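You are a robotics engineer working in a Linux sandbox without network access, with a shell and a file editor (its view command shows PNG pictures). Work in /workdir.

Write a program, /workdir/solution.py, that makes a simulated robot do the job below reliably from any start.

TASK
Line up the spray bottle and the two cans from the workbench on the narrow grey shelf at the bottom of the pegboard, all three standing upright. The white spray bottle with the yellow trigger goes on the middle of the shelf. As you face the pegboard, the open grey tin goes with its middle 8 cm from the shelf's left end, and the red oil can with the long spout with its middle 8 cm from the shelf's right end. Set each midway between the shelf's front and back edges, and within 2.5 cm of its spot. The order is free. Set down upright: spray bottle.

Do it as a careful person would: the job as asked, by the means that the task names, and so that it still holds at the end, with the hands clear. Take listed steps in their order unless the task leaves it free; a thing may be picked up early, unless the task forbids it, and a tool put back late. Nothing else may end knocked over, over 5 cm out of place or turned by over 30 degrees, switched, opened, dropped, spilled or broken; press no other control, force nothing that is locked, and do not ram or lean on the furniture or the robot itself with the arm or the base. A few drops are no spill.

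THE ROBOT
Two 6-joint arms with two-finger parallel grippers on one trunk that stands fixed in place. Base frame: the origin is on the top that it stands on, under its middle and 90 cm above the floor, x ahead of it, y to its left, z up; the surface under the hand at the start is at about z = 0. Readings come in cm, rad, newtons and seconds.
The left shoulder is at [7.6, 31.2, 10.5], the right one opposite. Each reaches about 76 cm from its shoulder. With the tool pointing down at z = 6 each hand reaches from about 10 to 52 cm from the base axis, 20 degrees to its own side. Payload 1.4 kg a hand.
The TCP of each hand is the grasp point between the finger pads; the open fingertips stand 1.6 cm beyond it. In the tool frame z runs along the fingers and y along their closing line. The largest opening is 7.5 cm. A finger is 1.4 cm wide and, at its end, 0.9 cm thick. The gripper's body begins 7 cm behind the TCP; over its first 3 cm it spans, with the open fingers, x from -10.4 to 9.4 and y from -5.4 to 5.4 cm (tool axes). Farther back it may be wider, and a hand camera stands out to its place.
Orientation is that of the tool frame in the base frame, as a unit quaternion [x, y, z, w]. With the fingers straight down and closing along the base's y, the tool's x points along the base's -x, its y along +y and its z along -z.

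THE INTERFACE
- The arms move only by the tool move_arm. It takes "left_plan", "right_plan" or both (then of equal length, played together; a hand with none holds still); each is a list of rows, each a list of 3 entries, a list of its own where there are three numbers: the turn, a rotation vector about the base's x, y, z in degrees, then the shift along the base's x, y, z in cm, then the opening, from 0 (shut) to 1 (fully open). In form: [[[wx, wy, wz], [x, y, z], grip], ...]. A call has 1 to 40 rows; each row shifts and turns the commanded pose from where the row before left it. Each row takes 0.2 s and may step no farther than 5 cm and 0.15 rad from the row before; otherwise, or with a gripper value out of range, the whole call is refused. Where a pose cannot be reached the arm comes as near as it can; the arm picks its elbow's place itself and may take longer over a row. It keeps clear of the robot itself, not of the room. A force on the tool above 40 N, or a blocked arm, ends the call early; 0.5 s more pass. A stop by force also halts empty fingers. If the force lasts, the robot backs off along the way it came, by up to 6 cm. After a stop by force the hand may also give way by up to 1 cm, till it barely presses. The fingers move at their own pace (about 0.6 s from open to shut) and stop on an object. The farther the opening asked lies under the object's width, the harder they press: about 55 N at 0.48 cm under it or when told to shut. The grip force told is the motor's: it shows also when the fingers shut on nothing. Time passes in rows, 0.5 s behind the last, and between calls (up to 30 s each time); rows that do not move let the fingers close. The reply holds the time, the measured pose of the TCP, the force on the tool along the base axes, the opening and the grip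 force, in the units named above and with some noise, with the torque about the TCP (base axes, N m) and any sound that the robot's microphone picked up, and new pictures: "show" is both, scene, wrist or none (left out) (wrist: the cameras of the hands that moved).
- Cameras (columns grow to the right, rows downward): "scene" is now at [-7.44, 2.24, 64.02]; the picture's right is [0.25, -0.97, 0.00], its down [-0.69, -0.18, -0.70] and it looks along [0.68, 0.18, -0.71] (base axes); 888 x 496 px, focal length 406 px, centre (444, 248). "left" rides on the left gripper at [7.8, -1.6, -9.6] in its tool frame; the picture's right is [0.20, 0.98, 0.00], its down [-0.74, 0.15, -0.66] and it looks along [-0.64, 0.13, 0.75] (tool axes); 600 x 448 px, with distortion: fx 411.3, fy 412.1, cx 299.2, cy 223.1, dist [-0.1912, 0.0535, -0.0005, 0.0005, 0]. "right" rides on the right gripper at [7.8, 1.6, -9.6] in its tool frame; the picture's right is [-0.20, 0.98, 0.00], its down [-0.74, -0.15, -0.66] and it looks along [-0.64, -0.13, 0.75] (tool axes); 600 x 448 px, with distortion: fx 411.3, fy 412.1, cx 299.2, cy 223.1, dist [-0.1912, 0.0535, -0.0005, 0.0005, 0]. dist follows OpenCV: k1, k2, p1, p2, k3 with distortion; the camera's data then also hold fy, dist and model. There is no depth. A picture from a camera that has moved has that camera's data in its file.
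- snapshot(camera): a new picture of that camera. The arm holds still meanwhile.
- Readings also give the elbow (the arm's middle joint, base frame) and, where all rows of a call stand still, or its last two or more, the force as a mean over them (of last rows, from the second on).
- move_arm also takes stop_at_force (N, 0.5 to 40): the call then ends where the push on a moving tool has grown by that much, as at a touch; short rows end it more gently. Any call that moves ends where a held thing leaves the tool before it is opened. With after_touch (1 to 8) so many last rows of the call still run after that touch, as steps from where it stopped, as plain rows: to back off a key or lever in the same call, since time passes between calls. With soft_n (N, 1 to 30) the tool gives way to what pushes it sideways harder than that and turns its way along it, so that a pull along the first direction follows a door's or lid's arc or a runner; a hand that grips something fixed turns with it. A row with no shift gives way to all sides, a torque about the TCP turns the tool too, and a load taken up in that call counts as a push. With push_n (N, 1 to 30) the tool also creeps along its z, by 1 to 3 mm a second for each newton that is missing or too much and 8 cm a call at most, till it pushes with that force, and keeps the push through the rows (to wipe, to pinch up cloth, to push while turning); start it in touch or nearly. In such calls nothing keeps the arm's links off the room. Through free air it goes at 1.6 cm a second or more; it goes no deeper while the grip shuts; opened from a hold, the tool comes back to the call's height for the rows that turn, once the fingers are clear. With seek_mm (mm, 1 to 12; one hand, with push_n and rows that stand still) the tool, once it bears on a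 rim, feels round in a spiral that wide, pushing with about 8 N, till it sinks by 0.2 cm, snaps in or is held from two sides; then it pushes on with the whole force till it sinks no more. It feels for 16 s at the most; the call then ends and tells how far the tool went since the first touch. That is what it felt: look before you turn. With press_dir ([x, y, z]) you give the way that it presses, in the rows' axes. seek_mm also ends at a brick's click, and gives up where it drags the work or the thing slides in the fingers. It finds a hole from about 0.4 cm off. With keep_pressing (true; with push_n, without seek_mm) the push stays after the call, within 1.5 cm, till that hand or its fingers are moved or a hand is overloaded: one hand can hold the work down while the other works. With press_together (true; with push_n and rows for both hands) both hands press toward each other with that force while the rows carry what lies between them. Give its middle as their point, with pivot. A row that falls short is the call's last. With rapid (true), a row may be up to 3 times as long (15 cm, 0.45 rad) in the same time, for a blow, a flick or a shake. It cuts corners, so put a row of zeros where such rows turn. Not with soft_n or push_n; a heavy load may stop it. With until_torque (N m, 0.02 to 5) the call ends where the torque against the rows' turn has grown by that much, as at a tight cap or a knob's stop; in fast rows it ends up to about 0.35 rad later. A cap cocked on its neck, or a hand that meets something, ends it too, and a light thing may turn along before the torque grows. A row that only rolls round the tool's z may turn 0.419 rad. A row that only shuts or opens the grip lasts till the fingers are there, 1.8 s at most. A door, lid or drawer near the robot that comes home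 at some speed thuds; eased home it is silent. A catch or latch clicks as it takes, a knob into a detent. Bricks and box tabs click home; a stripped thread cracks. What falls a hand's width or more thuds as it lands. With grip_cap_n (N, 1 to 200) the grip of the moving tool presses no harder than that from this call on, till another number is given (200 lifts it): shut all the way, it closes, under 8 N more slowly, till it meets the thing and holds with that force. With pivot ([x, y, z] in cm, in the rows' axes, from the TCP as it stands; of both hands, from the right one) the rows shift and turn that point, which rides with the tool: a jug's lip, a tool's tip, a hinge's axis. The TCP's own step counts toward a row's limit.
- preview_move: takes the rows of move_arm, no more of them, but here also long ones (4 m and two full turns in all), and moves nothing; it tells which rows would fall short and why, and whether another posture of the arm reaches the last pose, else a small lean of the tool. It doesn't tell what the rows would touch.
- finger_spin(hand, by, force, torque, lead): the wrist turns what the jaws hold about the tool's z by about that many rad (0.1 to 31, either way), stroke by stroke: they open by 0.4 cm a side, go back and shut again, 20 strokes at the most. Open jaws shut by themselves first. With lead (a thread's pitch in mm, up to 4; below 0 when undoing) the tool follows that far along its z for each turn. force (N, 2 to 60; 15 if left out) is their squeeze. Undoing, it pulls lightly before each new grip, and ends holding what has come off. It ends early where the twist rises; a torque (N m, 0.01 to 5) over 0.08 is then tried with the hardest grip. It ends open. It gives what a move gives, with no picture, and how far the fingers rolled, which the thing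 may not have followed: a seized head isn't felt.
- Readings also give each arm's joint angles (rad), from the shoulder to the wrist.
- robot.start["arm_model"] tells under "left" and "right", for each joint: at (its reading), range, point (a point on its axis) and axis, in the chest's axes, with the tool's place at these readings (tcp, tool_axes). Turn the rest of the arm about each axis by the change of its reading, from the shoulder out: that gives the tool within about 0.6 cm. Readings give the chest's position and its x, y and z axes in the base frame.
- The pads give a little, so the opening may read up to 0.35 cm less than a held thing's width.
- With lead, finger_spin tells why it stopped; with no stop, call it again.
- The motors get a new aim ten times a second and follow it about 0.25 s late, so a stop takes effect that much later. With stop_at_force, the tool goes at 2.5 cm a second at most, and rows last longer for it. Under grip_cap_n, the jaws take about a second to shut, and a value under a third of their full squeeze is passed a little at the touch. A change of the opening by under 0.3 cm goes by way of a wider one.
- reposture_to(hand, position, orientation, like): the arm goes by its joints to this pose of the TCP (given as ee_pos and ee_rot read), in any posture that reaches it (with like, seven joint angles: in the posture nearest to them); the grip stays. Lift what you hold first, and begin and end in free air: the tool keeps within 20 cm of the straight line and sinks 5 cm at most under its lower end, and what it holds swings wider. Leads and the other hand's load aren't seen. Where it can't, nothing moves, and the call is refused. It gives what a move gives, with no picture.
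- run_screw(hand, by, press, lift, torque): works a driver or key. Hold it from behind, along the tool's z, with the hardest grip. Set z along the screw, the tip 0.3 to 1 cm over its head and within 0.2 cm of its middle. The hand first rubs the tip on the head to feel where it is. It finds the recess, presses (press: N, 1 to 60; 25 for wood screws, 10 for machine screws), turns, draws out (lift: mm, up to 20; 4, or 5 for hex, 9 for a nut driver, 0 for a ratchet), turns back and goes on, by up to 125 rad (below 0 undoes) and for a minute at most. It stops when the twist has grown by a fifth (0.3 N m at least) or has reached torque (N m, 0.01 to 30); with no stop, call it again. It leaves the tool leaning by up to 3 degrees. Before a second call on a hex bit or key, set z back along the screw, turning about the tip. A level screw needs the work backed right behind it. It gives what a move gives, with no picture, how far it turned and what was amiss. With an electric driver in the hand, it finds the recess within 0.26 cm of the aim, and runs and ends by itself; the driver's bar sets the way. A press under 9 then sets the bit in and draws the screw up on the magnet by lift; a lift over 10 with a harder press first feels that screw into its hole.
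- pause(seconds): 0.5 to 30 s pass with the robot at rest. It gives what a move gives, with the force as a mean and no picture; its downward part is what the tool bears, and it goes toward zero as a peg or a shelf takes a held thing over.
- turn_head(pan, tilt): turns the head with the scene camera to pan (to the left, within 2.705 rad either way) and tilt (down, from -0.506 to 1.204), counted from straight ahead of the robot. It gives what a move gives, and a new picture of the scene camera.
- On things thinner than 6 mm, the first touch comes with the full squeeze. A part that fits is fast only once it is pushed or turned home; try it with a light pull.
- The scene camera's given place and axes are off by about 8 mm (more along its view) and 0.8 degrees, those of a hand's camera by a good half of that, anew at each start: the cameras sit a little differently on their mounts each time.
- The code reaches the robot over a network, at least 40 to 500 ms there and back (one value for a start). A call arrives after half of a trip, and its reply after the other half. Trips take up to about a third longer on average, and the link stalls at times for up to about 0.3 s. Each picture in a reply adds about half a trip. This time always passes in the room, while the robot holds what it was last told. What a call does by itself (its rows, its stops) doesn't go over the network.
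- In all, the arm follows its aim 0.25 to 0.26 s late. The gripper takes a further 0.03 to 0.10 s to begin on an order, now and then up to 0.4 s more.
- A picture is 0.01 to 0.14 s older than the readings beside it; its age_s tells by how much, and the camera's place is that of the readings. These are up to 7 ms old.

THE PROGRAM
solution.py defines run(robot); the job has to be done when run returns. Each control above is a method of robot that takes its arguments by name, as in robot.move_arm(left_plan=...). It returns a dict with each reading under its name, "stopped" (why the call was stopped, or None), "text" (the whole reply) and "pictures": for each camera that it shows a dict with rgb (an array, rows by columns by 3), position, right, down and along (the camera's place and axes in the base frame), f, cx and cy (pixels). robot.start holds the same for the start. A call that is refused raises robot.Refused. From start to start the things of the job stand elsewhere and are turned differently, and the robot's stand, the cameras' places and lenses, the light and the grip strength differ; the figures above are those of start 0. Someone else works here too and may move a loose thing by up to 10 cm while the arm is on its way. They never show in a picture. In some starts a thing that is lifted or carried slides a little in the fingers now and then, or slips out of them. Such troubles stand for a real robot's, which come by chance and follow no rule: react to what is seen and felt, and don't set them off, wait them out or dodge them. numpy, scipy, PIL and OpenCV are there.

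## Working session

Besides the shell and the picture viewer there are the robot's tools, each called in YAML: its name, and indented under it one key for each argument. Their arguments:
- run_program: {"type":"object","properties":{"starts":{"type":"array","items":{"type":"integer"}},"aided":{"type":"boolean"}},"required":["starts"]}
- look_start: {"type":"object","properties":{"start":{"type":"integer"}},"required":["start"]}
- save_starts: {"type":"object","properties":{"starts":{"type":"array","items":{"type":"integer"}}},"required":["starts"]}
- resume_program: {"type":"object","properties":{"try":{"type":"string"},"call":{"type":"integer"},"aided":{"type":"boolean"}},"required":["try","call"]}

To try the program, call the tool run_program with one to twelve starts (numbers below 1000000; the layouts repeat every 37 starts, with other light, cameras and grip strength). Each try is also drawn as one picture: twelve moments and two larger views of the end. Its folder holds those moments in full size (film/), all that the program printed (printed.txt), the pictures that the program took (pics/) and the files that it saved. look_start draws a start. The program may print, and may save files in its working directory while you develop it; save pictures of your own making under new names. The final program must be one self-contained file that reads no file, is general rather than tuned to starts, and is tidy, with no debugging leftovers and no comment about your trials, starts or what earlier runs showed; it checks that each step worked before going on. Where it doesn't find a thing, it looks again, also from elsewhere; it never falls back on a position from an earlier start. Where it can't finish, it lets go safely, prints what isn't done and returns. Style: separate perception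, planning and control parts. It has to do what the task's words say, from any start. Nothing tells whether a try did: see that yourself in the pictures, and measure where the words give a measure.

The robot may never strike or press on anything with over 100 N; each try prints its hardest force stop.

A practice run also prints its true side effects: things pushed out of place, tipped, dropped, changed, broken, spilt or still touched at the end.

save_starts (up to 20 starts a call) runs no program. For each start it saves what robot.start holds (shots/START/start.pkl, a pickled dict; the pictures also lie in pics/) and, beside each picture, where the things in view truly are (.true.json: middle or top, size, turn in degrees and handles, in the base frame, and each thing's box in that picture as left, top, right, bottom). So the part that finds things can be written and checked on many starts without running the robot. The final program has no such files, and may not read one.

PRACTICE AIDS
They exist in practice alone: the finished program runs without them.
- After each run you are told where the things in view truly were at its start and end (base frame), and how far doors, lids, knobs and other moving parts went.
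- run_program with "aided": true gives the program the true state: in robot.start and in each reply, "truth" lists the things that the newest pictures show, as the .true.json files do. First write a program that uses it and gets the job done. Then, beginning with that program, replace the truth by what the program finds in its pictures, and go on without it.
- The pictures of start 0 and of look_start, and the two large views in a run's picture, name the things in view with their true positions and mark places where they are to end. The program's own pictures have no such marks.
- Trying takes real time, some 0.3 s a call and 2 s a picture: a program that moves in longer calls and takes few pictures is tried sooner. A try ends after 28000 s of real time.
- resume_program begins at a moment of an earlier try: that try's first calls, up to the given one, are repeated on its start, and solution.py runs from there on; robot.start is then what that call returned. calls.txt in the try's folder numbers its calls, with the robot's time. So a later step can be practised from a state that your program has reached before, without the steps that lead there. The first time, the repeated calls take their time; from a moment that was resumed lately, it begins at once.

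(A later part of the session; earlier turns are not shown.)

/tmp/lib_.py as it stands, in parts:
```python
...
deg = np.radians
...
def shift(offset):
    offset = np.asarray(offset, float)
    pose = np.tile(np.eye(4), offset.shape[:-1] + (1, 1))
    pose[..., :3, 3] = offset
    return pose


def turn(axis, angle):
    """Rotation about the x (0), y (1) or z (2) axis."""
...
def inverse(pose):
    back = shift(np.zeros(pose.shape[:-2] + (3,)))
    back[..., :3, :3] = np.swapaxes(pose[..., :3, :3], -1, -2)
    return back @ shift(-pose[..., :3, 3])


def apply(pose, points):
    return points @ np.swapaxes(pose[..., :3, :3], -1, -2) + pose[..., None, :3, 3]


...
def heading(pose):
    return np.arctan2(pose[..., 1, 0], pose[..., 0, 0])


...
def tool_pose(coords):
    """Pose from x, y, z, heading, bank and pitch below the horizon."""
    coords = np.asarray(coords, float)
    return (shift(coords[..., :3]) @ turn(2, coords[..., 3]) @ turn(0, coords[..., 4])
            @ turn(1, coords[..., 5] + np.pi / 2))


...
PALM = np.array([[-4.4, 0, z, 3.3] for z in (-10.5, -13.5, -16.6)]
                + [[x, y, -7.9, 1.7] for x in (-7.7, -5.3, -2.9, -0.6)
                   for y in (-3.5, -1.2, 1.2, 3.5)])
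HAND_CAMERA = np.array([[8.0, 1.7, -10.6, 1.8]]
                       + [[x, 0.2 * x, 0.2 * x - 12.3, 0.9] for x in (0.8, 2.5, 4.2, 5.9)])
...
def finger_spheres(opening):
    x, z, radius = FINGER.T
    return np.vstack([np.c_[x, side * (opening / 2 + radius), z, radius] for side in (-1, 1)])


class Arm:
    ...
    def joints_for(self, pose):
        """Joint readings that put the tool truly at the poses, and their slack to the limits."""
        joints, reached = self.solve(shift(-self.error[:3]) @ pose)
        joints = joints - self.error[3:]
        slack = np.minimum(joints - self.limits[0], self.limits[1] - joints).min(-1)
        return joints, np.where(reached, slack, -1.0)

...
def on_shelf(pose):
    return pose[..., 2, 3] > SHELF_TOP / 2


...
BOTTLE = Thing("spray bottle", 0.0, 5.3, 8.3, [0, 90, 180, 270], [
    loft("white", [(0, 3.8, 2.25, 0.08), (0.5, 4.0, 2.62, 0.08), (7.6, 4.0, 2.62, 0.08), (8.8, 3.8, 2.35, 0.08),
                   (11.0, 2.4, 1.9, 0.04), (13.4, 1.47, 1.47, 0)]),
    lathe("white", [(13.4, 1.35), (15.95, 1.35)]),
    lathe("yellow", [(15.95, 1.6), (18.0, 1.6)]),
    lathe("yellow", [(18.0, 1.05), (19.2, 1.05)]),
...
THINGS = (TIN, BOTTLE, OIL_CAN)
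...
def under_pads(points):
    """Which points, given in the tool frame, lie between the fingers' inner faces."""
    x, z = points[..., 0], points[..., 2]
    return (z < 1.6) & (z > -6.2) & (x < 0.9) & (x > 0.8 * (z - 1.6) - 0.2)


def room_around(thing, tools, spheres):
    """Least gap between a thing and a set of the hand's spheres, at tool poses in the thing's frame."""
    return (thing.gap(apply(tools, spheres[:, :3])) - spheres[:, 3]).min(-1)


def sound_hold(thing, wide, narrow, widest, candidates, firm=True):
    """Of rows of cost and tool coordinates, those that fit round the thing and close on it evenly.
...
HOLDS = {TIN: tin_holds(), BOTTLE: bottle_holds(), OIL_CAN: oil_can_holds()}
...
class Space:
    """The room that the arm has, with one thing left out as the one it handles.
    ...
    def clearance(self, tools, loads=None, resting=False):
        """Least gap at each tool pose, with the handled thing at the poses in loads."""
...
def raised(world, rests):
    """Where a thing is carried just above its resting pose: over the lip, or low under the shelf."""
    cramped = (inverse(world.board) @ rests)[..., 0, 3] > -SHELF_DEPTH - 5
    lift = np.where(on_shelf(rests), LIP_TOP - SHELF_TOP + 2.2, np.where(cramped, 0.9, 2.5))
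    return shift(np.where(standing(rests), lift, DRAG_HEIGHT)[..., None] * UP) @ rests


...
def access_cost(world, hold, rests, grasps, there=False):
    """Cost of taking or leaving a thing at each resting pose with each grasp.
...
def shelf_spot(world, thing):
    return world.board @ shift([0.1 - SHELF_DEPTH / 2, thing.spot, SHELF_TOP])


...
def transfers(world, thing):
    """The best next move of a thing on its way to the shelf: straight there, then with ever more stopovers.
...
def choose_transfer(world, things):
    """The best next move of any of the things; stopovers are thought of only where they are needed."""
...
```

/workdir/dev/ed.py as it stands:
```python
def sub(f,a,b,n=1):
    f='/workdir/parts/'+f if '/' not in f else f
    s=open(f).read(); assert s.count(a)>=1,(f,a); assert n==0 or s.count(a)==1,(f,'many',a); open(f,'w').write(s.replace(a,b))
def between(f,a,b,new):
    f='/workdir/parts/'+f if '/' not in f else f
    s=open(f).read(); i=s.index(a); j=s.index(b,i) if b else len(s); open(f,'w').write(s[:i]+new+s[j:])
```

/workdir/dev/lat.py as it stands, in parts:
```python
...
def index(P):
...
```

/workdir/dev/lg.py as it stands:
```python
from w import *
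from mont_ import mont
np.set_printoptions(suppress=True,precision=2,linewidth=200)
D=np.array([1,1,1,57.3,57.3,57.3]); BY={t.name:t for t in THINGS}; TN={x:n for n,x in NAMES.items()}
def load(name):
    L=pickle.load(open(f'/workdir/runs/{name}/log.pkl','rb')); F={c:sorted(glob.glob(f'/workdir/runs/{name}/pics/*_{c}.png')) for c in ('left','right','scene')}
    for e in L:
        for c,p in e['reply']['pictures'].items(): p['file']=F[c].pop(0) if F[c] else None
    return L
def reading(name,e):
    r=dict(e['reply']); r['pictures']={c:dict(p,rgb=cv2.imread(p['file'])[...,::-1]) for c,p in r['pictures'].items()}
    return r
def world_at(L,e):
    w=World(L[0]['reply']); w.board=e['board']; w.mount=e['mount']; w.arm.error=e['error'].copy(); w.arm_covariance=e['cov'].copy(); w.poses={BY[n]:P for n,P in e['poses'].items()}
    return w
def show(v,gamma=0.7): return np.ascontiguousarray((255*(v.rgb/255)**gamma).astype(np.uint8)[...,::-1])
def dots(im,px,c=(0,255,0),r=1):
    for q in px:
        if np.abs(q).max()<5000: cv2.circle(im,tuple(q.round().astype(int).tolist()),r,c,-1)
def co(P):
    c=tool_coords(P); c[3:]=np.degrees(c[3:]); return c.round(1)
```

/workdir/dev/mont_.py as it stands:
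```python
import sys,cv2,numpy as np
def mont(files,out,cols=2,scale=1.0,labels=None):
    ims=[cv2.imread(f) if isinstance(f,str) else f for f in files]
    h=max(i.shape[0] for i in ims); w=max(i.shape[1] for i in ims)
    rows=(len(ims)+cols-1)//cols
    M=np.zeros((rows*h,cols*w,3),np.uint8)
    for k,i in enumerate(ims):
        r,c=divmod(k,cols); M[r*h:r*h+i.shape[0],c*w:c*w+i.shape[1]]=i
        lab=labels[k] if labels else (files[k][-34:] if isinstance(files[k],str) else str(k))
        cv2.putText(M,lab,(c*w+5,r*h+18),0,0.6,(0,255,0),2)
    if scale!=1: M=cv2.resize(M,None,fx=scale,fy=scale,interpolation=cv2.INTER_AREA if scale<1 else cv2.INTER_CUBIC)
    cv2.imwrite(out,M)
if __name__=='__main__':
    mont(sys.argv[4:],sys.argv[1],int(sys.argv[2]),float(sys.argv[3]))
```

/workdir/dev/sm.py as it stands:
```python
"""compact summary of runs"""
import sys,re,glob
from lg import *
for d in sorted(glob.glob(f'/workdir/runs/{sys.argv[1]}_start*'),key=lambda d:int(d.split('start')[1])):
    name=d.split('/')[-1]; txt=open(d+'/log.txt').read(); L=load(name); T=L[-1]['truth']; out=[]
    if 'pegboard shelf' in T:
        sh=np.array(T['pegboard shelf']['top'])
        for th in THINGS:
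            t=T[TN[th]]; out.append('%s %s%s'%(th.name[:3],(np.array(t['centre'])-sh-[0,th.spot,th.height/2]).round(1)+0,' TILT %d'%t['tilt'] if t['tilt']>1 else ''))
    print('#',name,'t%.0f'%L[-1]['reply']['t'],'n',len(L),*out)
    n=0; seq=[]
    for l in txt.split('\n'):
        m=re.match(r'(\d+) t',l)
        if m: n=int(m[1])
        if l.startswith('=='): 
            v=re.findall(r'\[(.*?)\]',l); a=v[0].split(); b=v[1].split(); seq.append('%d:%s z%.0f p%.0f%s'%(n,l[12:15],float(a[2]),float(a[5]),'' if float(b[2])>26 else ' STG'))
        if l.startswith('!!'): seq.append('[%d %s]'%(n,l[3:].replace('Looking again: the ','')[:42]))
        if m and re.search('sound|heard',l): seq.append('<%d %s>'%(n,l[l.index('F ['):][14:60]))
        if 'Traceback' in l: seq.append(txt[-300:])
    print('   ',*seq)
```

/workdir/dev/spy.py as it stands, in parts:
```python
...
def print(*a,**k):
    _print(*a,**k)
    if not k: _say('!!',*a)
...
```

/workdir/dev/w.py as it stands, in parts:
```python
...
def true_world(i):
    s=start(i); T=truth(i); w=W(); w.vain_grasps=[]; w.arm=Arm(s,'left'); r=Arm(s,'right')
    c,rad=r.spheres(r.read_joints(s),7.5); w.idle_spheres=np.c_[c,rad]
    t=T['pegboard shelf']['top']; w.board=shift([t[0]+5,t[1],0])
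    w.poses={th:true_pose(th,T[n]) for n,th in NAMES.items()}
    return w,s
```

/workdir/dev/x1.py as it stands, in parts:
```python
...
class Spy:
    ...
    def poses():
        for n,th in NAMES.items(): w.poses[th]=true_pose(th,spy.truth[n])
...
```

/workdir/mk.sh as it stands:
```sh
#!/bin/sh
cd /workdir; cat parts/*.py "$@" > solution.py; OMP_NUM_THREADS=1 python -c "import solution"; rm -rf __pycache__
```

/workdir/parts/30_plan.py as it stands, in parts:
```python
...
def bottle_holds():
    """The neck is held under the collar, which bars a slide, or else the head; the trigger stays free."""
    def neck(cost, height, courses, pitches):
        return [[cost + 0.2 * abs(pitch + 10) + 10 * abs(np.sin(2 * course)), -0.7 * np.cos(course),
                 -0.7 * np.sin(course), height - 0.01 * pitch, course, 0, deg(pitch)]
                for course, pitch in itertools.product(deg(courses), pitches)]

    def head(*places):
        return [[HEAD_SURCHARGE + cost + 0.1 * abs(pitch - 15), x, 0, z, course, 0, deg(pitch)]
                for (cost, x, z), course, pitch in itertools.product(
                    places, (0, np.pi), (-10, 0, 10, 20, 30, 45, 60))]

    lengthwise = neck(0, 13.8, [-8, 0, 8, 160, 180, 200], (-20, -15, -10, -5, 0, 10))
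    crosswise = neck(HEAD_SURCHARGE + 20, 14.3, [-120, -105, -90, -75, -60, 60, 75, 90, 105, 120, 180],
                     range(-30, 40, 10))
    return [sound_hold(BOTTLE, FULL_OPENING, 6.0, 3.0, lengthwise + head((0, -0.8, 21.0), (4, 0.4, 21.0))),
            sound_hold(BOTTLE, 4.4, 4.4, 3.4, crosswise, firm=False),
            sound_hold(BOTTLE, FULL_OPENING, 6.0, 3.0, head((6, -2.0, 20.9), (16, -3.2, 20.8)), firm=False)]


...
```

```bash
cd /workdir/dev; cat > p9.py <<'E'
from lg import *
L=load('021_start5'); e=L[100]; w=world_at(L,e)
P=w.poses[BOTTLE]; print(co(inverse(w.board)@P),np.degrees(heading(P)),(inverse(w.board)@P)[:3,3], w.board[:3,3], w.arm.error)
for t in transfers(w,BOTTLE): print(t and (t.cost,co(t.grasp)))
for k,h in enumerate(HOLDS[BOTTLE]):
    sp=Space(w,h.wide,BOTTLE); T=P@h.grasps; g=sp.clearance(T); g2=sp.clearance(raised(w,P)@h.grasps)
    c=access_cost(w,h,P[None],h.grasps,True)[0]
    for j in np.argsort(-np.minimum(g,g2))[:4]: print(k,co(h.grasps[j]),'%.2f %.2f'%(g[j],g2[j]),c[j],np.degrees(w.arm.joints_for(T[j])[0]).round())
E
OMP_NUM_THREADS=1 python p9.py; python - <<'E'
import json,glob
for i in range(37):
    T={}
    for c in ['left','right','scene']:
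        for t in json.load(open(f'/workdir/shots/{i}/pics/000_{c}.true.json'))['things']: T[t['name']]=t
    s=T['bench scale']['centre']; b=[s[0]+10.4,s[1]+67]
    f=lambda n:'(%5.1f %5.1f)'%(T[n]['centre'][0]-b[0],T[n]['centre'][1]-b[1])
    print(i,'%.0f %.0f'%tuple(b),f('degreaser spray bottle'),T['degreaser spray bottle']['yaw'],f('nut tin'),f('oil can'),end=' | ' if i%2==0 else '\n')
E
```

```text
[ -6.1  -9.5   0.   -0.7   0.  -90. ] -1.338235810745806 [-6.08 -9.46  0.  ] [58.55 19.8   0.  ] [ 1.37 -0.82 -0.83 -0.    0.01 -0.01  0.06  0.06 -0.09]
None
None
None
0 [ -0.7   0.   13.9  -0.    0.  -10. ] 2.55 3.09 inf [-34.  19. 139. -84. -36.  11.]
0 [ -0.7   0.1  13.9  -8.    0.  -10. ] 2.81 2.42 inf [-30.  17. 142. -84. -24.   9.]
0 [ -0.7  -0.1  13.9   8.    0.  -10. ] 2.03 2.55 inf [-37.  22. 135. -85. -47.  14.]
0 [ -0.8   0.   21.   -0.    0.  -10. ] -0.00 -0.90 inf [-34.   6. 134. -66. -36.  11.]
1 [ -0.    0.7  14.3 -90.    0.   -0. ] -3.40 -2.70 inf [ -2.  33. 102. -49.  86.   5.]
1 [ -0.    0.7  14.2  90.    0.  170. ] -4.05 -4.05 inf [ -1.  47.  74.  57.  77. -84.]
1 [ -0.    0.7  14.   90.    0.  150. ] -5.03 -5.03 inf [ -2.  43.  67.  65.  57. -86.]
1 [ -0.    0.7  14.1  90.    0.  160. ] -4.39 -5.05 inf [ -1.  45.  71.  61.  67. -85.]
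2 [ -3.2   0.   20.8  -0.    0.  -10. ] 1.38 0.70 inf [-37.   3. 139. -67. -38.  12.]
2 [-3.2  0.  20.8 -0.   0.  -0. ] 0.68 0.42 inf [-36.  -3. 132. -43. -38.   5.]
2 [ -2.    0.   20.9  -0.    0.  -10. ] 0.38 -0.10 inf [-35.   4. 136. -66. -37.  12.]
2 [-3.2  0.  20.8 -0.   0.  10. ] -0.02 -0.12 inf [-35.  -4. 123. -20. -36.  -2.]
0 53 27 (-18.9  -4.0) 5.0 ( -5.9   8.2) (-18.9 -30.0) | 1 53 32 (-20.8 -14.9) 0.0 ( -8.7  -2.8) ( -3.4 -24.7)
2 58 27 (-27.5  -7.2) 0.0 (-16.5   4.4) ( -9.7 -15.3) | 3 53 22 (-30.1  -6.1) 0.0 ( -4.4   1.4) (-16.4 -30.9)
4 58 27 (-17.5  -8.8) 0.0 (-19.6   2.1) (-11.5 -19.7) | 5 58 22 ( -7.2  -9.5) 0.0 (-21.7   6.8) ( -6.1 -21.0)
6 53 32 (-31.1 -14.0) 0.0 (-14.1   5.2) (-19.8 -36.9) | 7 58 37 (-27.0 -16.0) 1.0 (-26.5   7.8) (-15.0 -18.5)
8 53 22 (-16.5  -6.5) 0.0 (-17.2   6.6) (-27.1 -28.8) | 9 53 22 (-16.5  -4.8) 0.0 (-23.9   8.0) ( -3.4 -20.6)
10 53 27 (-15.9 -13.0) 0.0 (-16.3   3.8) (-25.1 -32.3) | 11 58 37 (-20.4 -17.9) 0.0 (-12.3  -1.2) ( -7.9 -28.2)
12 58 37 (-12.9  -7.1) 0.0 (-13.6   4.2) (-19.6 -22.1) | 13 53 42 (-11.8 -13.2) 0.0 (-30.2   5.7) (-29.2 -23.9)
14 53 42 (-18.1  -4.3) 0.0 (-25.5   6.9) (-24.8 -24.0) | 15 58 37 (-26.1  -2.2) -1.0 ( -8.5   1.8) (-28.7 -20.3)
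16 58 27 (-32.7 -12.9) 0.0 (-14.1   1.0) (-16.7 -33.9) | 17 53 27 (-16.4 -12.1) 0.0 (-20.6   3.4) (-16.0 -35.8)
18 58 27 (-12.6  -8.0) 0.0 (-21.9   5.9) (-10.8 -23.3) | 19 58 22 (-26.1  -1.9) 0.0 (-10.7   4.9) (-11.3 -19.5)
20 58 27 (-17.9 -12.9) 0.0 ( -7.1  -0.9) (-12.3 -28.0) | 21 58 37 (-11.9  -6.7) 0.0 (-25.2  -1.0) (-16.3 -18.6)
22 53 27 ( -9.5 -12.7) 0.0 (-26.6   2.4) (-16.2 -32.3) | 23 58 37 (-13.7 -17.1) 0.0 (-20.9  -5.0) (-25.6 -21.9)
24 58 27 (-19.3 -10.0) 0.0 (-18.8   6.8) ( -7.7 -16.0) | 25 58 27 (-24.5  -9.2) 0.0 (-17.9   3.0) (-10.4 -17.9)
26 53 42 (-11.2 -16.3) 0.0 (-14.6   2.2) (-30.3 -25.2) | 27 53 32 (-16.5 -14.3) 0.0 (-15.9   3.8) ( -6.9 -31.3)
28 53 22 (-33.0  -7.0) 0.0 (-26.6   5.7) (-27.9 -29.1) | 29 58 27 ( -9.2 -18.3) 0.0 (-16.4   5.5) (-23.8 -35.0)
30 53 32 (-24.2 -13.5) 0.0 (-18.3   4.6) (-10.1 -33.3) | 31 58 37 (-21.6 -16.3) 0.0 (-22.8   9.1) (-10.5 -32.6)
32 58 27 ( -9.5 -17.8) 0.0 (-24.4  -2.8) (-16.5 -33.2) | 33 53 22 ( -8.2  -9.2) 0.0 (-28.4  -0.7) (-10.6 -28.9)
34 58 37 (-32.6  -1.2) 0.0 ( -4.5   9.5) (-27.5 -20.4) | 35 58 27 (-10.3 -11.7) 0.0 ( -8.1  -0.5) ( -9.2 -29.7)
36 53 32 (-20.8 -16.4) 0.0 (-24.2   8.7) ( -7.4 -20.2) | 
```

```bash
cd /workdir/dev; cat > p10.py <<'E'
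"""feasibility map for a thing standing deep under the shelf"""
from p1 import *
th=THINGS[int(sys.argv[1])]; yaw=float(sys.argv[2]); depths=eval(sys.argv[3]) if len(sys.argv)>3 else (-4.3,-5.3,-6.3,-7.5,-9,-11)
for i in (3,5,26,12):
    w,s=true_world(i); print('board',w.board[:2,3])
    for t in THINGS: w.poses[t]=shelf_spot(w,t)
    for d in depths:
        row=[]
        for y in (-26,-20,-14,-8,-2,4):
            w.poses[th]=w.board@shift([d,y,0])@turn(2,deg(yaw)); p=choose_transfer(w,[th])
            row.append('   --        ' if p is None else 'h%d%4.0f z%2.0f%s  '%([h is p.hold for h in HOLDS[th]].index(True),p.cost,p.grasp[2,3],' ' if on_shelf(p.target) else 's'))
        print('%5.1f'%d,*row,flush=True)
E
time OMP_NUM_THREADS=1 python p10.py 1 0
```

```text
board [52.7 22. ]
 -4.3 h0  25 z14       --            --            --            --            --        
 -5.3 h0  26 z14       --            --            --            --            --        
 -6.3 h0  25 z14    h2 130 z21s   h2 129 z21s   h2 128 z21s   h2 128 z21s   h2 129 z21s  
 -7.5 h0  21 z14    h2 108 z21s   h2 107 z21s   h2 106 z21s   h2 107 z21s   h2 105 z21s  
 -9.0 h0  21 z14    h0  71 z21    h0  70 z21    h0  68 z21    h0  67 z21    h0  66 z21   
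-11.0 h0  50 z21    h0  49 z21    h0  48 z21    h0  46 z21    h0  45 z21    h0  44 z21   
board [57.7 22. ]
 -4.3 h0  15 z14    h0  15 z14       --            --            --            --        
 -5.3 h0  12 z14    h0  14 z14       --            --            --            --        
 -6.3 h0  11 z14    h0  17 z14    h0  23 z14    h2 126 z21s   h2 126 z21s   h2 125 z21s  
 -7.5 h0  11 z14    h0  17 z14    h0  18 z14    h2 104 z21s   h2 104 z21s   h2 103 z21s  
 -9.0 h0  13 z14    h0  17 z14    h0  69 z21    h0  68 z21    h0  67 z21    h0  66 z21   
-11.0 h0  17 z14    h0  19 z14    h0  47 z21    h0  45 z21    h0  44 z21    h0  44 z21   
board [52.7 42. ]
 -4.3    --            --            --            --            --            --        
 -5.3    --            --            --            --            --            --        
 -6.3 h2 127 z21s   h2 127 z21s   h2 129 z21s   h2 130 z21s   h2 130 z21s   h2 131 z21s  
 -7.5 h2 105 z21s   h2 105 z21s   h2 104 z21s   h2 105 z21s   h2 107 z21s   h2 107 z21s  
 -9.0 h0  68 z21    h0  67 z21    h0  67 z21    h0  67 z21    h0  68 z21    h0  69 z21   
-11.0 h0  46 z21    h0  45 z21    h0  44 z21    h0  44 z21    h0  45 z21    h0  47 z21   
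board [57.7 37. ]
 -4.3    --            --            --            --            --            --        
 -5.3 h0  31 z14       --            --            --            --            --        
 -6.3 h0  23 z14    h2 126 z21s   h2 125 z21s   h2 125 z21s   h2 125 z21s   h2 126 z21s  
 -7.5 h2 103 z21s   h2 104 z21s   h2 103 z21s   h2 103 z21s   h2 103 z21s   h2 104 z21s  
 -9.0 h0  68 z21    h0  67 z21    h0  66 z21    h0  66 z21    h0  66 z21    h0  67 z21   
-11.0 h0  46 z21    h0  45 z21    h0  44 z21    h0  44 z21    h0  44 z21    h0  45 z21   
real	1m42.578s
user	1m35.103s
sys	0m7.188s
```

```bash
cd /workdir/dev; cat > p11.py <<'E'
from p1 import *
P=itertools.product
sets={
'head':sound_hold(BOTTLE,7.5,6,3.0,[[0,x,0,z,0,0,deg(p)] for (x,z),p in P([(-3.2,20.8),(-4,20.9)],(-20,-15,-10))]),
'neck':sound_hold(BOTTLE,7.5,6,3.4,[[0,x,0,z,deg(c),0,deg(p)] for x,z,c,p in P([-.7,-1.2],(13.6,13.9),(-8,0,8),(-10,-7,-5,-2,0))]),
'neck4':sound_hold(BOTTLE,4.6,4.6,3.4,[[0,x,0,z,deg(c),0,deg(p)] for x,z,c,p in P([-.7,-1.2],(13.6,13.9),(-8,0,8),(-10,-7,-5,-2,0))]),
'body':sound_hold(BOTTLE,7.5,7.5,5.6,[[0,x,0,z,0,0,deg(p)] for x,z,p in P([-1.2,-1.7,-2.2],(6.5,7,7.5,8),(5,10,15,20))])}
for n,h in sets.items():
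    print(n,len(h.grasps),h.width)
    for i in (3,5,26,12):
        w,s=true_world(i)
        for t in THINGS: w.poses[t]=shelf_spot(w,t)
        for d in (-4.3,-5.3,-6.3):
            row=[]
            for y in (-26,-17,-8,2):
                R=w.board@shift([d,y,0]); c=access_cost(w,h,R[None],h.grasps,True)[0]+h.costs; j=np.argmin(c)
                row.append('%4.0f %-22s'%(c[j],co(h.grasps[j])[[0,2,3,5]].round(1) if np.isfinite(c[j]) else ''))
            print(w.board[:2,3].round(),d,*row)
E
time OMP_NUM_THREADS=1 python p11.py
```

```text
head 12 2.3000000000000007
[53. 22.] -4.3  inf                         inf                         inf                         inf                       
[53. 22.] -5.3  inf                         inf                         inf                          33 [ -4.   20.9  -0.  -15. ]
[53. 22.] -6.3   18 [ -4.   20.9  -0.  -10. ]   16 [ -4.   20.9  -0.  -10. ]   14 [ -4.   20.9  -0.  -10. ]   13 [ -4.   20.9  -0.  -10. ]
[58. 22.] -4.3  inf                         inf                         inf                         inf                       
[58. 22.] -5.3   45 [ -4.   20.9  -0.  -15. ]  inf                          34 [ -4.   20.9  -0.  -15. ]   30 [ -4.   20.9  -0.  -15. ]
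[58. 22.] -6.3   16 [ -4.   20.9  -0.  -10. ]   15 [ -4.   20.9  -0.  -10. ]   13 [ -4.   20.9  -0.  -10. ]    9 [ -4.   20.9  -0.  -15. ]
[53. 42.] -4.3  inf                         inf                         inf                         inf                       
[53. 42.] -5.3   36 [ -4.   20.9  -0.  -15. ]   36 [ -4.   20.9  -0.  -15. ]   38 [ -4.   20.9  -0.  -15. ]   36 [ -4.   20.9  -0.  -15. ]
[53. 42.] -6.3   14 [ -4.   20.9  -0.  -10. ]   13 [ -4.   20.9  -0.  -10. ]   13 [ -4.   20.9  -0.  -10. ]   14 [ -4.   20.9  -0.  -10. ]
[58. 37.] -4.3  inf                         inf                         inf                         inf                       
[58. 37.] -5.3   41 [ -4.   20.9  -0.  -15. ]   30 [ -4.   20.9  -0.  -15. ]   29 [ -4.   20.9  -0.  -15. ]   30 [ -4.   20.9  -0.  -15. ]
[58. 37.] -6.3   14 [ -4.   20.9  -0.  -10. ]   10 [ -4.   20.9  -0.  -15. ]    9 [ -4.   20.9  -0.  -15. ]   10 [ -4.   20.9  -0.  -15. ]
neck 120 3.3352542254233004
[53. 22.] -4.3   12 [-1.2 13.6  8.  -7. ]    12 [-1.2 13.6 -0.  -7. ]    13 [-1.2 13.6 -0.  -5. ]    11 [-1.2 13.6 -0.  -7. ] 
[53. 22.] -5.3    9 [-1.2 13.6 -0.  -7. ]     9 [-1.2 13.6 -0.  -5. ]     7 [-1.2 13.6 -0.  -5. ]     6 [-1.2 13.6 -0.  -5. ] 
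[53. 22.] -6.3    7 [-1.2 13.9 -8.  -7. ]     7 [-1.2 13.6 -8.  -5. ]     5 [-1.2 13.6 -0.  -5. ]     5 [-1.2 13.6 -0.  -2. ] 
[58. 22.] -4.3   11 [-1.2 13.6  8.  -7. ]    11 [-1.2 13.6 -0.  -7. ]     9 [-1.2 13.6 -0.  -7. ]     9 [-1.2 13.6 -0.  -7. ] 
[58. 22.] -5.3    8 [-1.2 13.6 -0.  -7. ]     7 [-1.2 13.6 -0.  -7. ]     6 [-1.2 13.6 -0.  -7. ]     5 [-1.2 13.9 -0.  -7. ] 
[58. 22.] -6.3    7 [-1.2 13.9 -8.  -7. ]     6 [-1.2 13.9 -8.  -7. ]     4 [-1.2 13.6 -0.  -5. ]     3 [-1.2 13.6 -0.  -5. ] 
[53. 42.] -4.3    9 [-1.2 13.6  8.  -5. ]    11 [-1.2 13.6 -0.  -7. ]    11 [-1.2 13.6 -0.  -7. ]    13 [-1.2 13.6 -0.  -5. ] 
[53. 42.] -5.3    6 [-1.2 13.6  8.  -5. ]     7 [-1.2 13.6 -0.  -5. ]     7 [-1.2 13.6 -0.  -5. ]     7 [-1.2 13.6 -0.  -5. ] 
[53. 42.] -6.3    5 [-1.2 13.6 -0.  -5. ]     6 [-1.2 13.6 -0.  -2. ]     6 [-1.2 13.9 -0.  -2. ]     5 [-1.2 13.6 -0.  -5. ] 
[58. 37.] -4.3    8 [-1.2 13.6  8.  -7. ]     9 [-1.2 13.6 -0.  -7. ]     9 [-1.2 13.6 -0.  -7. ]     9 [-1.2 13.6 -0.  -7. ] 
[58. 37.] -5.3    6 [-1.2 13.6 -0.  -7. ]     5 [-1.2 13.9 -0.  -7. ]     5 [-1.2 13.9 -0.  -7. ]     5 [-1.2 13.9 -0.  -7. ] 
[58. 37.] -6.3    5 [-1.2 13.9 -0.  -7. ]     4 [-1.2 13.6 -0.  -5. ]     3 [-1.2 13.6 -0.  -5. ]     4 [-1.2 13.6 -0.  -5. ] 
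neck4 84 3.2232104941638813
[53. 22.] -4.3   13 [-1.2 13.6 -0.  -7. ]    12 [-1.2 13.6 -0.  -7. ]    13 [-1.2 13.6 -0.  -5. ]    11 [-1.2 13.6 -0.  -7. ] 
[53. 22.] -5.3    9 [-1.2 13.6 -8.  -7. ]     9 [-1.2 13.6 -0.  -5. ]     7 [-1.2 13.6 -0.  -5. ]     6 [-1.2 13.6 -0.  -5. ] 
[53. 22.] -6.3    7 [-1.2 13.9 -8.  -7. ]     6 [-1.2 13.6 -8.  -5. ]     5 [-1.2 13.6 -8.  -5. ]     5 [-1.2 13.6 -0.  -2. ] 
[58. 22.] -4.3   11 [ -1.2  13.9  -0.  -10. ]   11 [-1.2 13.6 -0.  -7. ]     9 [-1.2 13.6 -0.  -7. ]     9 [-1.2 13.6 -0.  -7. ] 
[58. 22.] -5.3    8 [ -1.2  13.9  -8.  -10. ]    7 [-1.2 13.6 -0.  -7. ]     6 [-1.2 13.6 -0.  -7. ]     5 [-1.2 13.9 -0.  -7. ] 
[58. 22.] -6.3    6 [-1.2 13.9 -8.  -7. ]     5 [-1.2 13.9 -8.  -7. ]     4 [-1.2 13.9 -8.  -7. ]     3 [-1.2 13.6 -0.  -5. ] 
[53. 42.] -4.3   12 [-1.2 13.9  8.  -5. ]    11 [-1.2 13.6 -0.  -7. ]    11 [-1.2 13.6 -0.  -7. ]    13 [-1.2 13.6 -0.  -5. ] 
[53. 42.] -5.3    7 [-1.2 13.6 -0.  -5. ]     7 [-1.2 13.6 -0.  -5. ]     7 [-1.2 13.6 -0.  -5. ]     7 [-1.2 13.6 -0.  -5. ] 
[53. 42.] -6.3    5 [-1.2 13.6 -8.  -5. ]     6 [-1.2 13.6 -0.  -2. ]     6 [-1.2 13.9 -0.  -2. ]     5 [-1.2 13.6 -0.  -5. ] 
[58. 37.] -4.3   10 [-1.2 13.9  8.  -7. ]     9 [-1.2 13.6 -0.  -7. ]     9 [-1.2 13.6 -0.  -7. ]     9 [-1.2 13.6 -0.  -7. ] 
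[58. 37.] -5.3    6 [-1.2 13.6 -0.  -7. ]     5 [-1.2 13.9 -0.  -7. ]     5 [-1.2 13.9 -0.  -7. ]     5 [-1.2 13.9 -0.  -7. ] 
[58. 37.] -6.3    5 [-1.2 13.9 -8.  -7. ]     4 [-1.2 13.6 -0.  -5. ]     3 [-1.2 13.6 -0.  -5. ]     4 [-1.2 13.6 -0.  -5. ] 
body 85 5.24
[53. 22.] -4.3   14 [-2.2  8.  -0.  15. ]    13 [-2.2  8.  -0.  15. ]    11 [-2.2  8.  -0.  15. ]    10 [-2.2  8.  -0.  15. ] 
[53. 22.] -5.3   14 [-2.2  8.  -0.  15. ]    13 [-2.2  8.  -0.  15. ]    11 [-2.2  8.  -0.  15. ]    10 [-2.2  8.  -0.  15. ] 
[53. 22.] -6.3   14 [-2.2  8.  -0.  15. ]    13 [-2.2  8.  -0.  15. ]    11 [-2.2  8.  -0.  15. ]    10 [-2.2  8.  -0.  15. ] 
[58. 22.] -4.3   13 [-2.2  8.  -0.  15. ]    12 [-2.2  8.  -0.  15. ]    11 [-2.2  8.  -0.  15. ]    10 [-2.2  8.  -0.  15. ] 
[58. 22.] -5.3   13 [-2.2  8.  -0.  15. ]    12 [-2.2  8.  -0.  15. ]    11 [-2.2  8.  -0.  15. ]    10 [-2.2  8.  -0.  15. ] 
[58. 22.] -6.3   13 [-2.2  8.  -0.  15. ]    12 [-2.2  8.  -0.  15. ]    11 [-2.2  8.  -0.  15. ]    10 [-2.2  8.  -0.  15. ] 
[53. 42.] -4.3   11 [-2.2  8.  -0.  15. ]    10 [-2.2  8.  -0.  15. ]    10 [-2.2  8.  -0.  15. ]    11 [-2.2  8.  -0.  15. ] 
[53. 42.] -5.3   11 [-2.2  8.  -0.  15. ]    10 [-2.2  8.  -0.  15. ]    10 [-2.2  8.  -0.  15. ]    11 [-2.2  8.  -0.  15. ] 
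[53. 42.] -6.3   11 [-2.2  8.  -0.  15. ]    10 [-2.2  8.  -0.  15. ]    10 [-2.2  8.  -0.  15. ]    11 [-2.2  8.  -0.  15. ] 
[58. 37.] -4.3   11 [-2.2  8.  -0.  15. ]    10 [-2.2  8.  -0.  15. ]    10 [-2.2  8.  -0.  15. ]    10 [-2.2  8.  -0.  15. ] 
[58. 37.] -5.3   11 [-2.2  8.  -0.  15. ]    10 [-2.2  8.  -0.  15. ]    10 [-2.2  8.  -0.  15. ]    10 [-2.2  8.  -0.  15. ] 
[58. 37.] -6.3   11 [-2.2  8.  -0.  15. ]    10 [-2.2  8.  -0.  15. ]    10 [-2.2  8.  -0.  15. ]    10 [-2.2  8.  -0.  15. ] 
real	0m2.505s
user	0m2.317s
sys	0m0.169s
```

```bash
cd /workdir/dev; cat > p12.py <<'E'
from p1 import *
for x in (-.7,-.9,-1.2):
  for z in (13.4,13.6,13.9):
    row=[]
    for p in (-10,-7,-5,-2,0,5):
        T=tool_pose([x,0,z,0,0,deg(p)]); pts=apply(inverse(T),BOTTLE.points); m=under_pads(pts)
        room=room_around(BOTTLE,T[None],np.vstack([PALM,HAND_CAMERA]))[0]; fr=room_around(BOTTLE,T[None],finger_spheres(7.5))[0]
        k=np.argmax(pts[m][:,1]); row.append('%d: w%.2f@z%.1f r%.1f'%(p,np.ptp(pts[m][:,1]),BOTTLE.points[m][k,2],room))
    print(x,z,*row,sep=' | ')
E
OMP_NUM_THREADS=1 python p12.py; grep -l "z14" /dev/null; for r in 013 015 016; do OMP_NUM_THREADS=1 python sm.py $r 2>/dev/null | grep -v '^#' | grep -o "spr z[0-9]* p[-0-9]*\( STG\)\?\( \[[^]]*\]\)*" | cut -c1-150; done | sort | uniq -c | sort -rn | head -40
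```

```text
-0.7 | 13.4 | -10: w3.19@z12.7 r2.4 | -7: w3.19@z12.7 r1.9 | -5: w3.19@z12.7 r1.5 | -2: w3.19@z12.7 r1.5 | 0: w3.19@z12.7 r1.1 | 5: w3.26@z12.5 r0.3
-0.7 | 13.6 | -10: w3.06@z13.0 r2.4 | -7: w3.06@z13.0 r1.9 | -5: w3.06@z13.0 r1.5 | -2: w3.06@z13.0 r1.5 | 0: w3.06@z13.0 r1.1 | 5: w3.19@z12.7 r0.3
-0.7 | 13.9 | -10: w2.99@z13.2 r2.3 | -7: w2.99@z13.2 r1.9 | -5: w3.00@z13.2 r1.5 | -2: w3.06@z13.0 r1.5 | 0: w3.06@z13.0 r1.1 | 5: w3.06@z13.0 r0.3
-0.9 | 13.4 | -10: w3.19@z12.7 r2.4 | -7: w3.19@z12.7 r2.3 | -5: w3.19@z12.7 r1.9 | -2: w3.19@z12.7 r1.5 | 0: w3.19@z12.7 r1.1 | 5: w3.26@z12.5 r0.7
-0.9 | 13.6 | -10: w3.06@z13.0 r2.4 | -7: w3.06@z13.0 r2.3 | -5: w3.06@z13.0 r1.9 | -2: w3.06@z13.0 r1.5 | 0: w3.06@z13.0 r1.1 | 5: w3.19@z12.7 r0.7
-0.9 | 13.9 | -10: w2.99@z13.2 r2.3 | -7: w2.99@z13.2 r2.3 | -5: w2.99@z13.2 r1.9 | -2: w3.05@z13.0 r1.5 | 0: w3.06@z13.0 r1.1 | 5: w3.06@z13.0 r0.7
-1.2 | 13.4 | -10: w3.13@z12.7 r2.8 | -7: w3.19@z12.7 r2.3 | -5: w3.19@z12.7 r2.3 | -2: w3.19@z12.7 r1.9 | 0: w3.19@z12.7 r1.5 | 5: w3.26@z12.5 r0.7
-1.2 | 13.6 | -10: w3.06@z13.0 r2.8 | -7: w3.06@z13.0 r2.3 | -5: w3.06@z13.0 r2.3 | -2: w3.06@z13.0 r1.9 | 0: w3.06@z13.0 r1.5 | 5: w3.19@z12.7 r0.7
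-1.2 | 13.9 | -10: w2.99@z13.2 r2.7 | -7: w2.99@z13.2 r2.3 | -5: w2.99@z13.2 r2.3 | -2: w3.00@z13.2 r1.9 | 0: w3.06@z13.0 r1.5 | 5: w3.06@z13.0 r0.7
     23 spr z21 p-0
      4 spr z21 p45 STG
      2 spr z21 p10
      2 spr z21 p-10
      1 spr z21 p10 [80 Looking again: a move ended early (stopped] [81 spray bottle is not in the fingers.] [83 spray bottle is not where it was thought t]
      1 spr z21 p-0 [176 Looking again: a move ended early (stopped] [177 spray bottle is not in the fingers.]
      1 spr z21 p-0 [152 Looking again: a move ended early (stopped] [153 spray bottle is not in the fingers.]
      1 spr z21 p-0 [150 Looking again: a move ended early (stopped] [151 spray bottle is not in the fingers.] [154 spray bottle is not where it was thought t
      1 spr z21 p-0 [128 Looking again: a move ended early (stopped] [129 spray bottle is not in the fingers.]
      1 spr z21 p-0 [113 Looking again: a move ended early (stopped] [114 spray bottle is not in the fingers.]
```

```bash
cd /workdir/dev; sed -i 's/for z in (13.4,13.6,13.9)/for z in (13.95,14.05,14.15,14.3)/; s/for x in (-.7,-.9,-1.2)/for x in (-.7,)/; s/for p in (-10,-7,-5,-2,0,5)/for p in (-15,-10,-5,0,5,10)/' p12.py; OMP_NUM_THREADS=1 python p12.py; for r in 013 015 016 019 021; do OMP_NUM_THREADS=1 python sm.py $r 2>/dev/null | grep -B1 "not in the fingers" | sed 's/\[[0-9]* Looking again: a move ended early (stopped\]//g; s/ is not in the fingers./ OUT/g; s/ is not where it was thought[ tobe]*/ MOVED/g' | grep -v '^--' | cut -c1-200; done
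```

```text
-0.7 | 13.95 | -15: w2.99@z13.2 r2.9 | -10: w2.99@z13.2 r2.3 | -5: w2.99@z13.2 r1.5 | 0: w2.99@z13.2 r1.1 | 5: w3.06@z13.0 r0.3 | 10: w3.06@z13.0 r-0.2
-0.7 | 14.05 | -15: w2.93@z13.4 r2.9 | -10: w2.93@z13.4 r2.3 | -5: w2.99@z13.2 r1.5 | 0: w2.99@z13.2 r1.1 | 5: w2.99@z13.2 r0.4 | 10: w3.06@z13.0 r-0.2
-0.7 | 14.15 | -15: w2.92@z13.4 r2.9 | -10: w2.93@z13.4 r2.3 | -5: w2.93@z13.4 r1.5 | 0: w2.93@z13.4 r1.1 | 5: w2.99@z13.2 r0.4 | 10: w2.99@z13.2 r-0.2
-0.7 | 14.3 | -15: w2.70@z13.8 r2.8 | -10: w2.70@z13.8 r2.3 | -5: w2.70@z13.8 r1.5 | 0: w2.70@z13.8 r1.1 | 5: w2.93@z13.4 r0.4 | 10: w2.93@z13.4 r-0.1
# 013_start12 t330 n 167 gre [ 0.1 -0.1  0. ] spr [-0.3  0.1  0.1] oil [0.2 0.1 0.1]
    7:oil z10 p15 50:gre z5 p27 93:spr z21 p-0  [114 spray bottle OUT] 121:spr z21 p-0
# 013_start14 t508 n 205 gre [ 0.  -0.1  0. ] spr [-0.3 -0.3  0.1] oil [0.1 0.  0.1]
    13:oil z10 p20 52:gre z5 p30 [72 grey tin has slid in the fingers.] 85:gre z5 p30  [118 grey tin OUT] 121:gre z5 p30 163:spr z21 p-0
# 015_start1 t402 n 183 gre [ 0.4 -0.1  0. ] spr [-0.6 -0.1  0.1] oil [0.3 0.1 0.1]
    7:gre z5 p33 57:spr z21 p10  [81 spray bottle OUT] [83 spray bottle MOVED] 87:oil z10 p10 137:spr z21 p10
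# 015_start11 t386 n 207 gre [-0.2 -0.3  0. ] spr [-0.5 -0.1  0.1] oil [0.4 0.  0.1]
    7:oil z10 p15 56:gre z5 p27  [78 grey tin OUT] [81 grey tin MOVED] 83:gre z5 p30 131:spr z21 p-0  [153 spray bottle OUT] 162:spr z21 p-0
# 015_start15 t296 n 159 gre [-0.1 -0.1  0. ] spr [-19.5  -2.4 -25.7] oil [0.1 0.1 0.1]
    9:oil z10 p15 57:gre z5 p27 [82 grey tin has slid in the fingers.] 112:spr z21 p-0  [129 spray bottle OUT] 134:spr z21 p-0  [151 spray bottle OUT] [154 spray bottle MOVED] [158 Not done: the spray
# 015_start20 t325 n 181 gre [0.2 0.1 0. ] spr [-0.5  0.   0.1] oil [ 0.5 -0.1  0.1]
    7:gre z5 p30  [29 grey tin OUT] [32 grey tin MOVED] 36:gre z5 p33 84:oil z12 p10 134:spr z21 p-0
# 016_start15 t555 n 280 gre [-0.1  0.2  0. ] spr [-0.8 -0.2  0.1] oil [0.2 0.  0.1]
    9:oil z10 p15 <36 ]  heard: thud>  [38 oil can OUT] [40 grey tin MOVED] 44:gre z5 p27 [67 grey tin has slid in the fingers.] 97:gre z5 p27 156:spr z21 p-0  [177 spray bottle OUT] 182:spr z21 p-0 2
# 016_start29 t820 n 347 gre [-0.4 -0.2  0. ] spr [-20.6  13.9 -35.1] TILT 101 oil [-0.3 -0.2  0.1]
    7:gre z5 p33 52:oil z10 p15 101:spr z21 p-10 <129 ] stopped in row 10 (left hand): the held thin>  [130 spray bottle OUT] [132 spray bottle MOVED] [148 Looking again: what is left is out of sigh] 
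# 016_start32 t948 n 350 gre [-0.4 -0.1  0. ] spr [-37.7 -10.9 -32.8] TILT 85 oil [ 0.4 -0.1  0.1]
    7:gre z5 p33 52:oil z10 p10 103:spr z21 p-10 <131 ]  heard: thud>  [133 spray bottle OUT] [135 spray bottle MOVED] [151 Looking again: what is left is out of sigh] [169 Looking again: what is left
# 019_start1 t511 n 162 gre [ -3.7 -18.8 -25.8] spr [-33.5 -22.5 -34.6] TILT 95 oil [  1.6  -8.7 -25.8]
    7:spr z21 p30 STG 47:spr z3 p94 STG 100:spr z21 p10 <123 ]  heard: thud>  [125 spray bottle OUT] [127 spray bottle MOVED] [143 Looking again: what is left is out of sigh] [161 Not done: the grey t
# 019_start8 t326 n 125 gre [-12.2  -9.4 -25.8] spr [-25.8 -11.1 -34.7] TILT 95 oil [-22.1 -12.8 -25.8]
    7:spr z21 p45 STG 54:spr z3 p88 STG  84:spr z3 p87 STG [110 spray bottle has slid in the fingers.]  [115 spray bottle OUT] [124 Not done: the grey tin does not stand on i] [124 Not done: the spray
# 019_start12 t172 n 79 gre [ -7.  -13.7 -25.8] spr [-27.2  -8.7 -34.6] TILT 95 oil [-14.6  -6.1 -25.8]
    9:spr z21 p30 STG  [30 spray bottle OUT] [33 spray bottle MOVED] 35:spr z21 p-0 [70 Looking again: a move ended early (the arm] <77 ]  heard: thud, thud> [78 Stopped: the grey tin is not where it 
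# 021_start28 t440 n 214 gre [0.3 0.1 0. ] spr [-0.6  0.3  0.1] oil [0.3 0.1 0.1]
    5:gre z5 p36  [25 grey tin OUT] [28 grey tin MOVED] 32:gre z5 p36 74:oil z10 p10 126:spr z21 p45 STG 163:spr z21 p-0
```

```bash
cd /workdir/dev; cat > /tmp/e.py <<'E'
from ed import *
sub('30_plan.py',"lengthwise = neck(0, 13.8, [-8, 0, 8, 160, 180, 200], (-20, -15, -10, -5, 0, 10))","lengthwise = neck(0, 14.2, [-8, 0, 8, 160, 180, 200], (-20, -15, -10, -7, -4, 0, 10))")
sub('30_plan.py',"height - 0.01 * pitch, course","height, course")
E
PYTHONPATH=.:$PYTHONPATH python /tmp/e.py; OMP_NUM_THREADS=1 python p1.py | cut -c1-120; OMP_NUM_THREADS=1 python p10.py 1 0 "(-4.3,-5.3,-6.3)"
```

```text
import 0.8 [[960], [101, 52, 44], [575]] [[np.float64(1.0)], [np.float64(3.0), np.float64(3.1), np.float64(2.3)], [np.fl
0  spr   h0 43 0s [-0.8 21.  -0.  10. ][ 5.  0. 10.][47. 27. 47. -0.  0. 10.]
1  spr   h0 25 0s [-0.7 14.2  8.  -0. ][ 8.  0. -0.][47. 32. 40.  8.  0. -0.]
2  spr   h0 45 0s [-0.8 21.  -0.  -0. ][-0.  0. -0.][52. 27. 47. -0.  0. -0.]
3
   spr STG h0 63 0s [-0.8 21.  -0.  45. ][-0.  0. 45.][ 35.   2.  21. -30.   0.  45.]
   spr   h0  9 0s [-0.7 14.2 -0.  -7. ][-30.   0.  -7.][47. 22. 40. -0.  0. -7.]
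4  spr   h0 13 0s [-0.7 14.2 -0.  -0. ][-0.  0. -0.][52. 27. 40. -0.  0. -0.]
5  spr   h0  8 0s [-0.7 14.2 -0.  -7. ][-0.  0. -7.][52. 22. 40. -0.  0. -7.]
6
   spr STG h0 67 0s [-0.8 21.  -0.  45. ][-0.  0. 45.][ 28.   0.  21. -30.   0.  45.]
   spr   h0 11 0s [-0.7 14.2 -0.  -4. ][-30.   0.  -4.][47. 32. 40. -0.  0. -4.]
7  spr   h0 45 0s [-0.8 21.  -0.  -0. ][ 1.  0. -0.][52. 37. 47. -0.  0. -0.]
8  spr   h0 15 0s [-0.7 14.2 -0.  -0. ][-0.  0. -0.][47. 22. 40. -0.  0. -0.]
9  spr   h0 17 0s [-0.7 14.2 -0.  -0. ][-0.  0. -0.][47. 22. 40. -0.  0. -0.]
10  spr   h0 12 0s [-0.7 14.2 -0.  -4. ][-0.  0. -4.][47. 27. 40. -0.  0. -4.]
11  spr   h0 18 0s [-0.7 14.2  8.  -0. ][ 8.  0. -0.][52. 37. 40.  8.  0. -0.]
12  spr   h0 11 0s [-0.7 14.2 -0.  -0. ][-0.  0. -0.][52. 37. 40. -0.  0. -0.]
13  spr   h0 19 0s [-0.7 14.2 -0.  -4. ][-0.  0. -4.][47. 42. 40. 15.  0. -4.]
14  spr   h0 43 0s [-0.8 21.  -0.  -0. ][-0.  0. -0.][47. 42. 47. 15.  0. -0.]
15  spr   h0 48 0s [-0.8 21.  -0.  -0. ][-1.  0. -0.][52. 37. 47. -0.  0. -0.]
16  spr   h0 60 0s [-0.8 21.  -0.  -0. ][-0.  0. -0.][52. 27. 47. -0.  0. -0.]
17  spr   h0 14 0s [-0.7 14.2 -0.  -0. ][-0.  0. -0.][47. 27. 40. -0.  0. -0.]
18  spr   h0  8 0s [-0.7 14.2 -0.  -7. ][-0.  0. -7.][52. 27. 40. -0.  0. -7.]
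19  spr   h0 44 0s [-0.8 21.  -0.  -0. ][-0.  0. -0.][ 52.  22.  47. -15.   0.  -0.]
20  spr   h0 10 0s [-0.7 14.2 -0.  -4. ][-0.  0. -4.][52. 27. 40. -0.  0. -4.]
21  spr   h0 13 0s [-0.7 14.2  8.  -4. ][ 8.  0. -4.][52. 37. 40.  8.  0. -4.]
22  spr   h0 10 0s [-0.7 14.2 -0.  -4. ][-0.  0. -4.][47. 27. 40. -0.  0. -4.]
23  spr   h0  9 0s [-0.7 14.2 -0.  -7. ][-0.  0. -7.][52. 37. 40. -0.  0. -7.]
24  spr   h0 14 0s [-0.7 14.2 -0.  -0. ][-0.  0. -0.][52. 27. 40. -0.  0. -0.]
25  spr   h0 22 0s [-0.7 14.2  8.  -0. ][ 8.  0. -0.][52. 27. 40. -7.  0. -0.]
26  spr   h0 16 0s [-0.7 14.2 -0.  -7. ][-0.  0. -7.][47. 42. 40. 15.  0. -7.]
27  spr   h0 18 0s [-0.7 14.2 -0.  -0. ][-0.  0. -0.][47. 32. 40. -0.  0. -0.]
28
   spr STG h0 76 0s [ 0.4 21.  -0.  45. ][-0.  0. 45.][ 36.   2.  21. -30.   0.  45.]
   spr   h0  9 0s [-0.7 14.2 -0.  -7. ][-30.   0.  -7.][47. 22. 40. -0.  0. -7.]
29  spr   h0  7 0s [-0.7 14.2 -0.  -7. ][-0.  0. -7.][52. 27. 40. -0.  0. -7.]
30  spr   h0 46 0s [-0.8 21.  -0.  10. ][-0.  0. 10.][47. 32. 47. -0.  0. 10.]
31  spr   h0 22 0s [-0.7 14.2  8.  -0. ][ 8.  0. -0.][52. 37. 40.  8.  0. -0.]
32  spr   h0  8 0s [-0.7 14.2 -0.  -7. ][-0.  0. -7.][52. 27. 40. -0.  0. -7.]
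33  spr   h0 11 0s [-0.7 14.2 -0.  -4. ][-0.  0. -4.][47. 22. 40. -0.  0. -4.]
34
   spr STG h0 55 0s [-0.8 21.  -0.  45. ][-0.  0. 45.][43. 41. 21. -0.  0. 45.]
   spr   h0 10 0s [-0.7 14.2 -0.  -4. ][-0.  0. -4.][52. 37. 40. -0.  0. -4.]
35  spr   h0  8 0s [-0.7 14.2 -0.  -7. ][-0.  0. -7.][52. 27. 40. -0.  0. -7.]
36  spr   h0 21 0s [-0.7 14.2 -0.  -0. ][-0.  0. -0.][47. 32. 40. -0.  0. -0.]
board [52.7 22. ]
 -4.3 h0  23 z14    h0  24 z14    h0  29 z14    h0  29 z14    h0  28 z14    h0  27 z14   
 -5.3 h0  15 z14    h0  15 z14    h0  15 z14    h0  15 z14    h0  13 z14    h0  13 z14   
 -6.3 h0  12 z14    h0  12 z14    h0  13 z14    h0  12 z14    h0   9 z14    h0  13 z14   
board [57.7 22. ]
 -4.3 h0  16 z14    h0  16 z14    h0  28 z14    h0  27 z14    h0  27 z14    h0  26 z14   
 -5.3 h0  12 z14    h0  12 z14    h0  13 z14    h0  12 z14    h0  11 z14    h0  11 z14   
 -6.3 h0  10 z14    h0  10 z14    h0   9 z14    h0   8 z14    h0   8 z14    h0   7 z14   
board [52.7 42. ]
 -4.3 h0  24 z14    h0  22 z14    h0  28 z14    h0  28 z14    h0  28 z14    h0  30 z14   
 -5.3 h0  15 z14    h0  13 z14    h0  15 z14    h0  14 z14    h0  13 z14    h0  15 z14   
 -6.3 h0  12 z14    h0  10 z14    h0  14 z14    h0  14 z14    h0  10 z14    h0  13 z14   
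board [57.7 37. ]
 -4.3 h0  20 z14    h0  20 z14    h0  26 z14    h0  26 z14    h0  26 z14    h0  26 z14   
 -5.3 h0  12 z14    h0  11 z14    h0  11 z14    h0  10 z14    h0  11 z14    h0  11 z14   
 -6.3 h0   9 z14    h0   8 z14    h0   7 z14    h0   7 z14    h0   7 z14    h0   8 z14   
```

```bash
cd /workdir; ./mk.sh dev/spy.py
```

```text
(no output)
```

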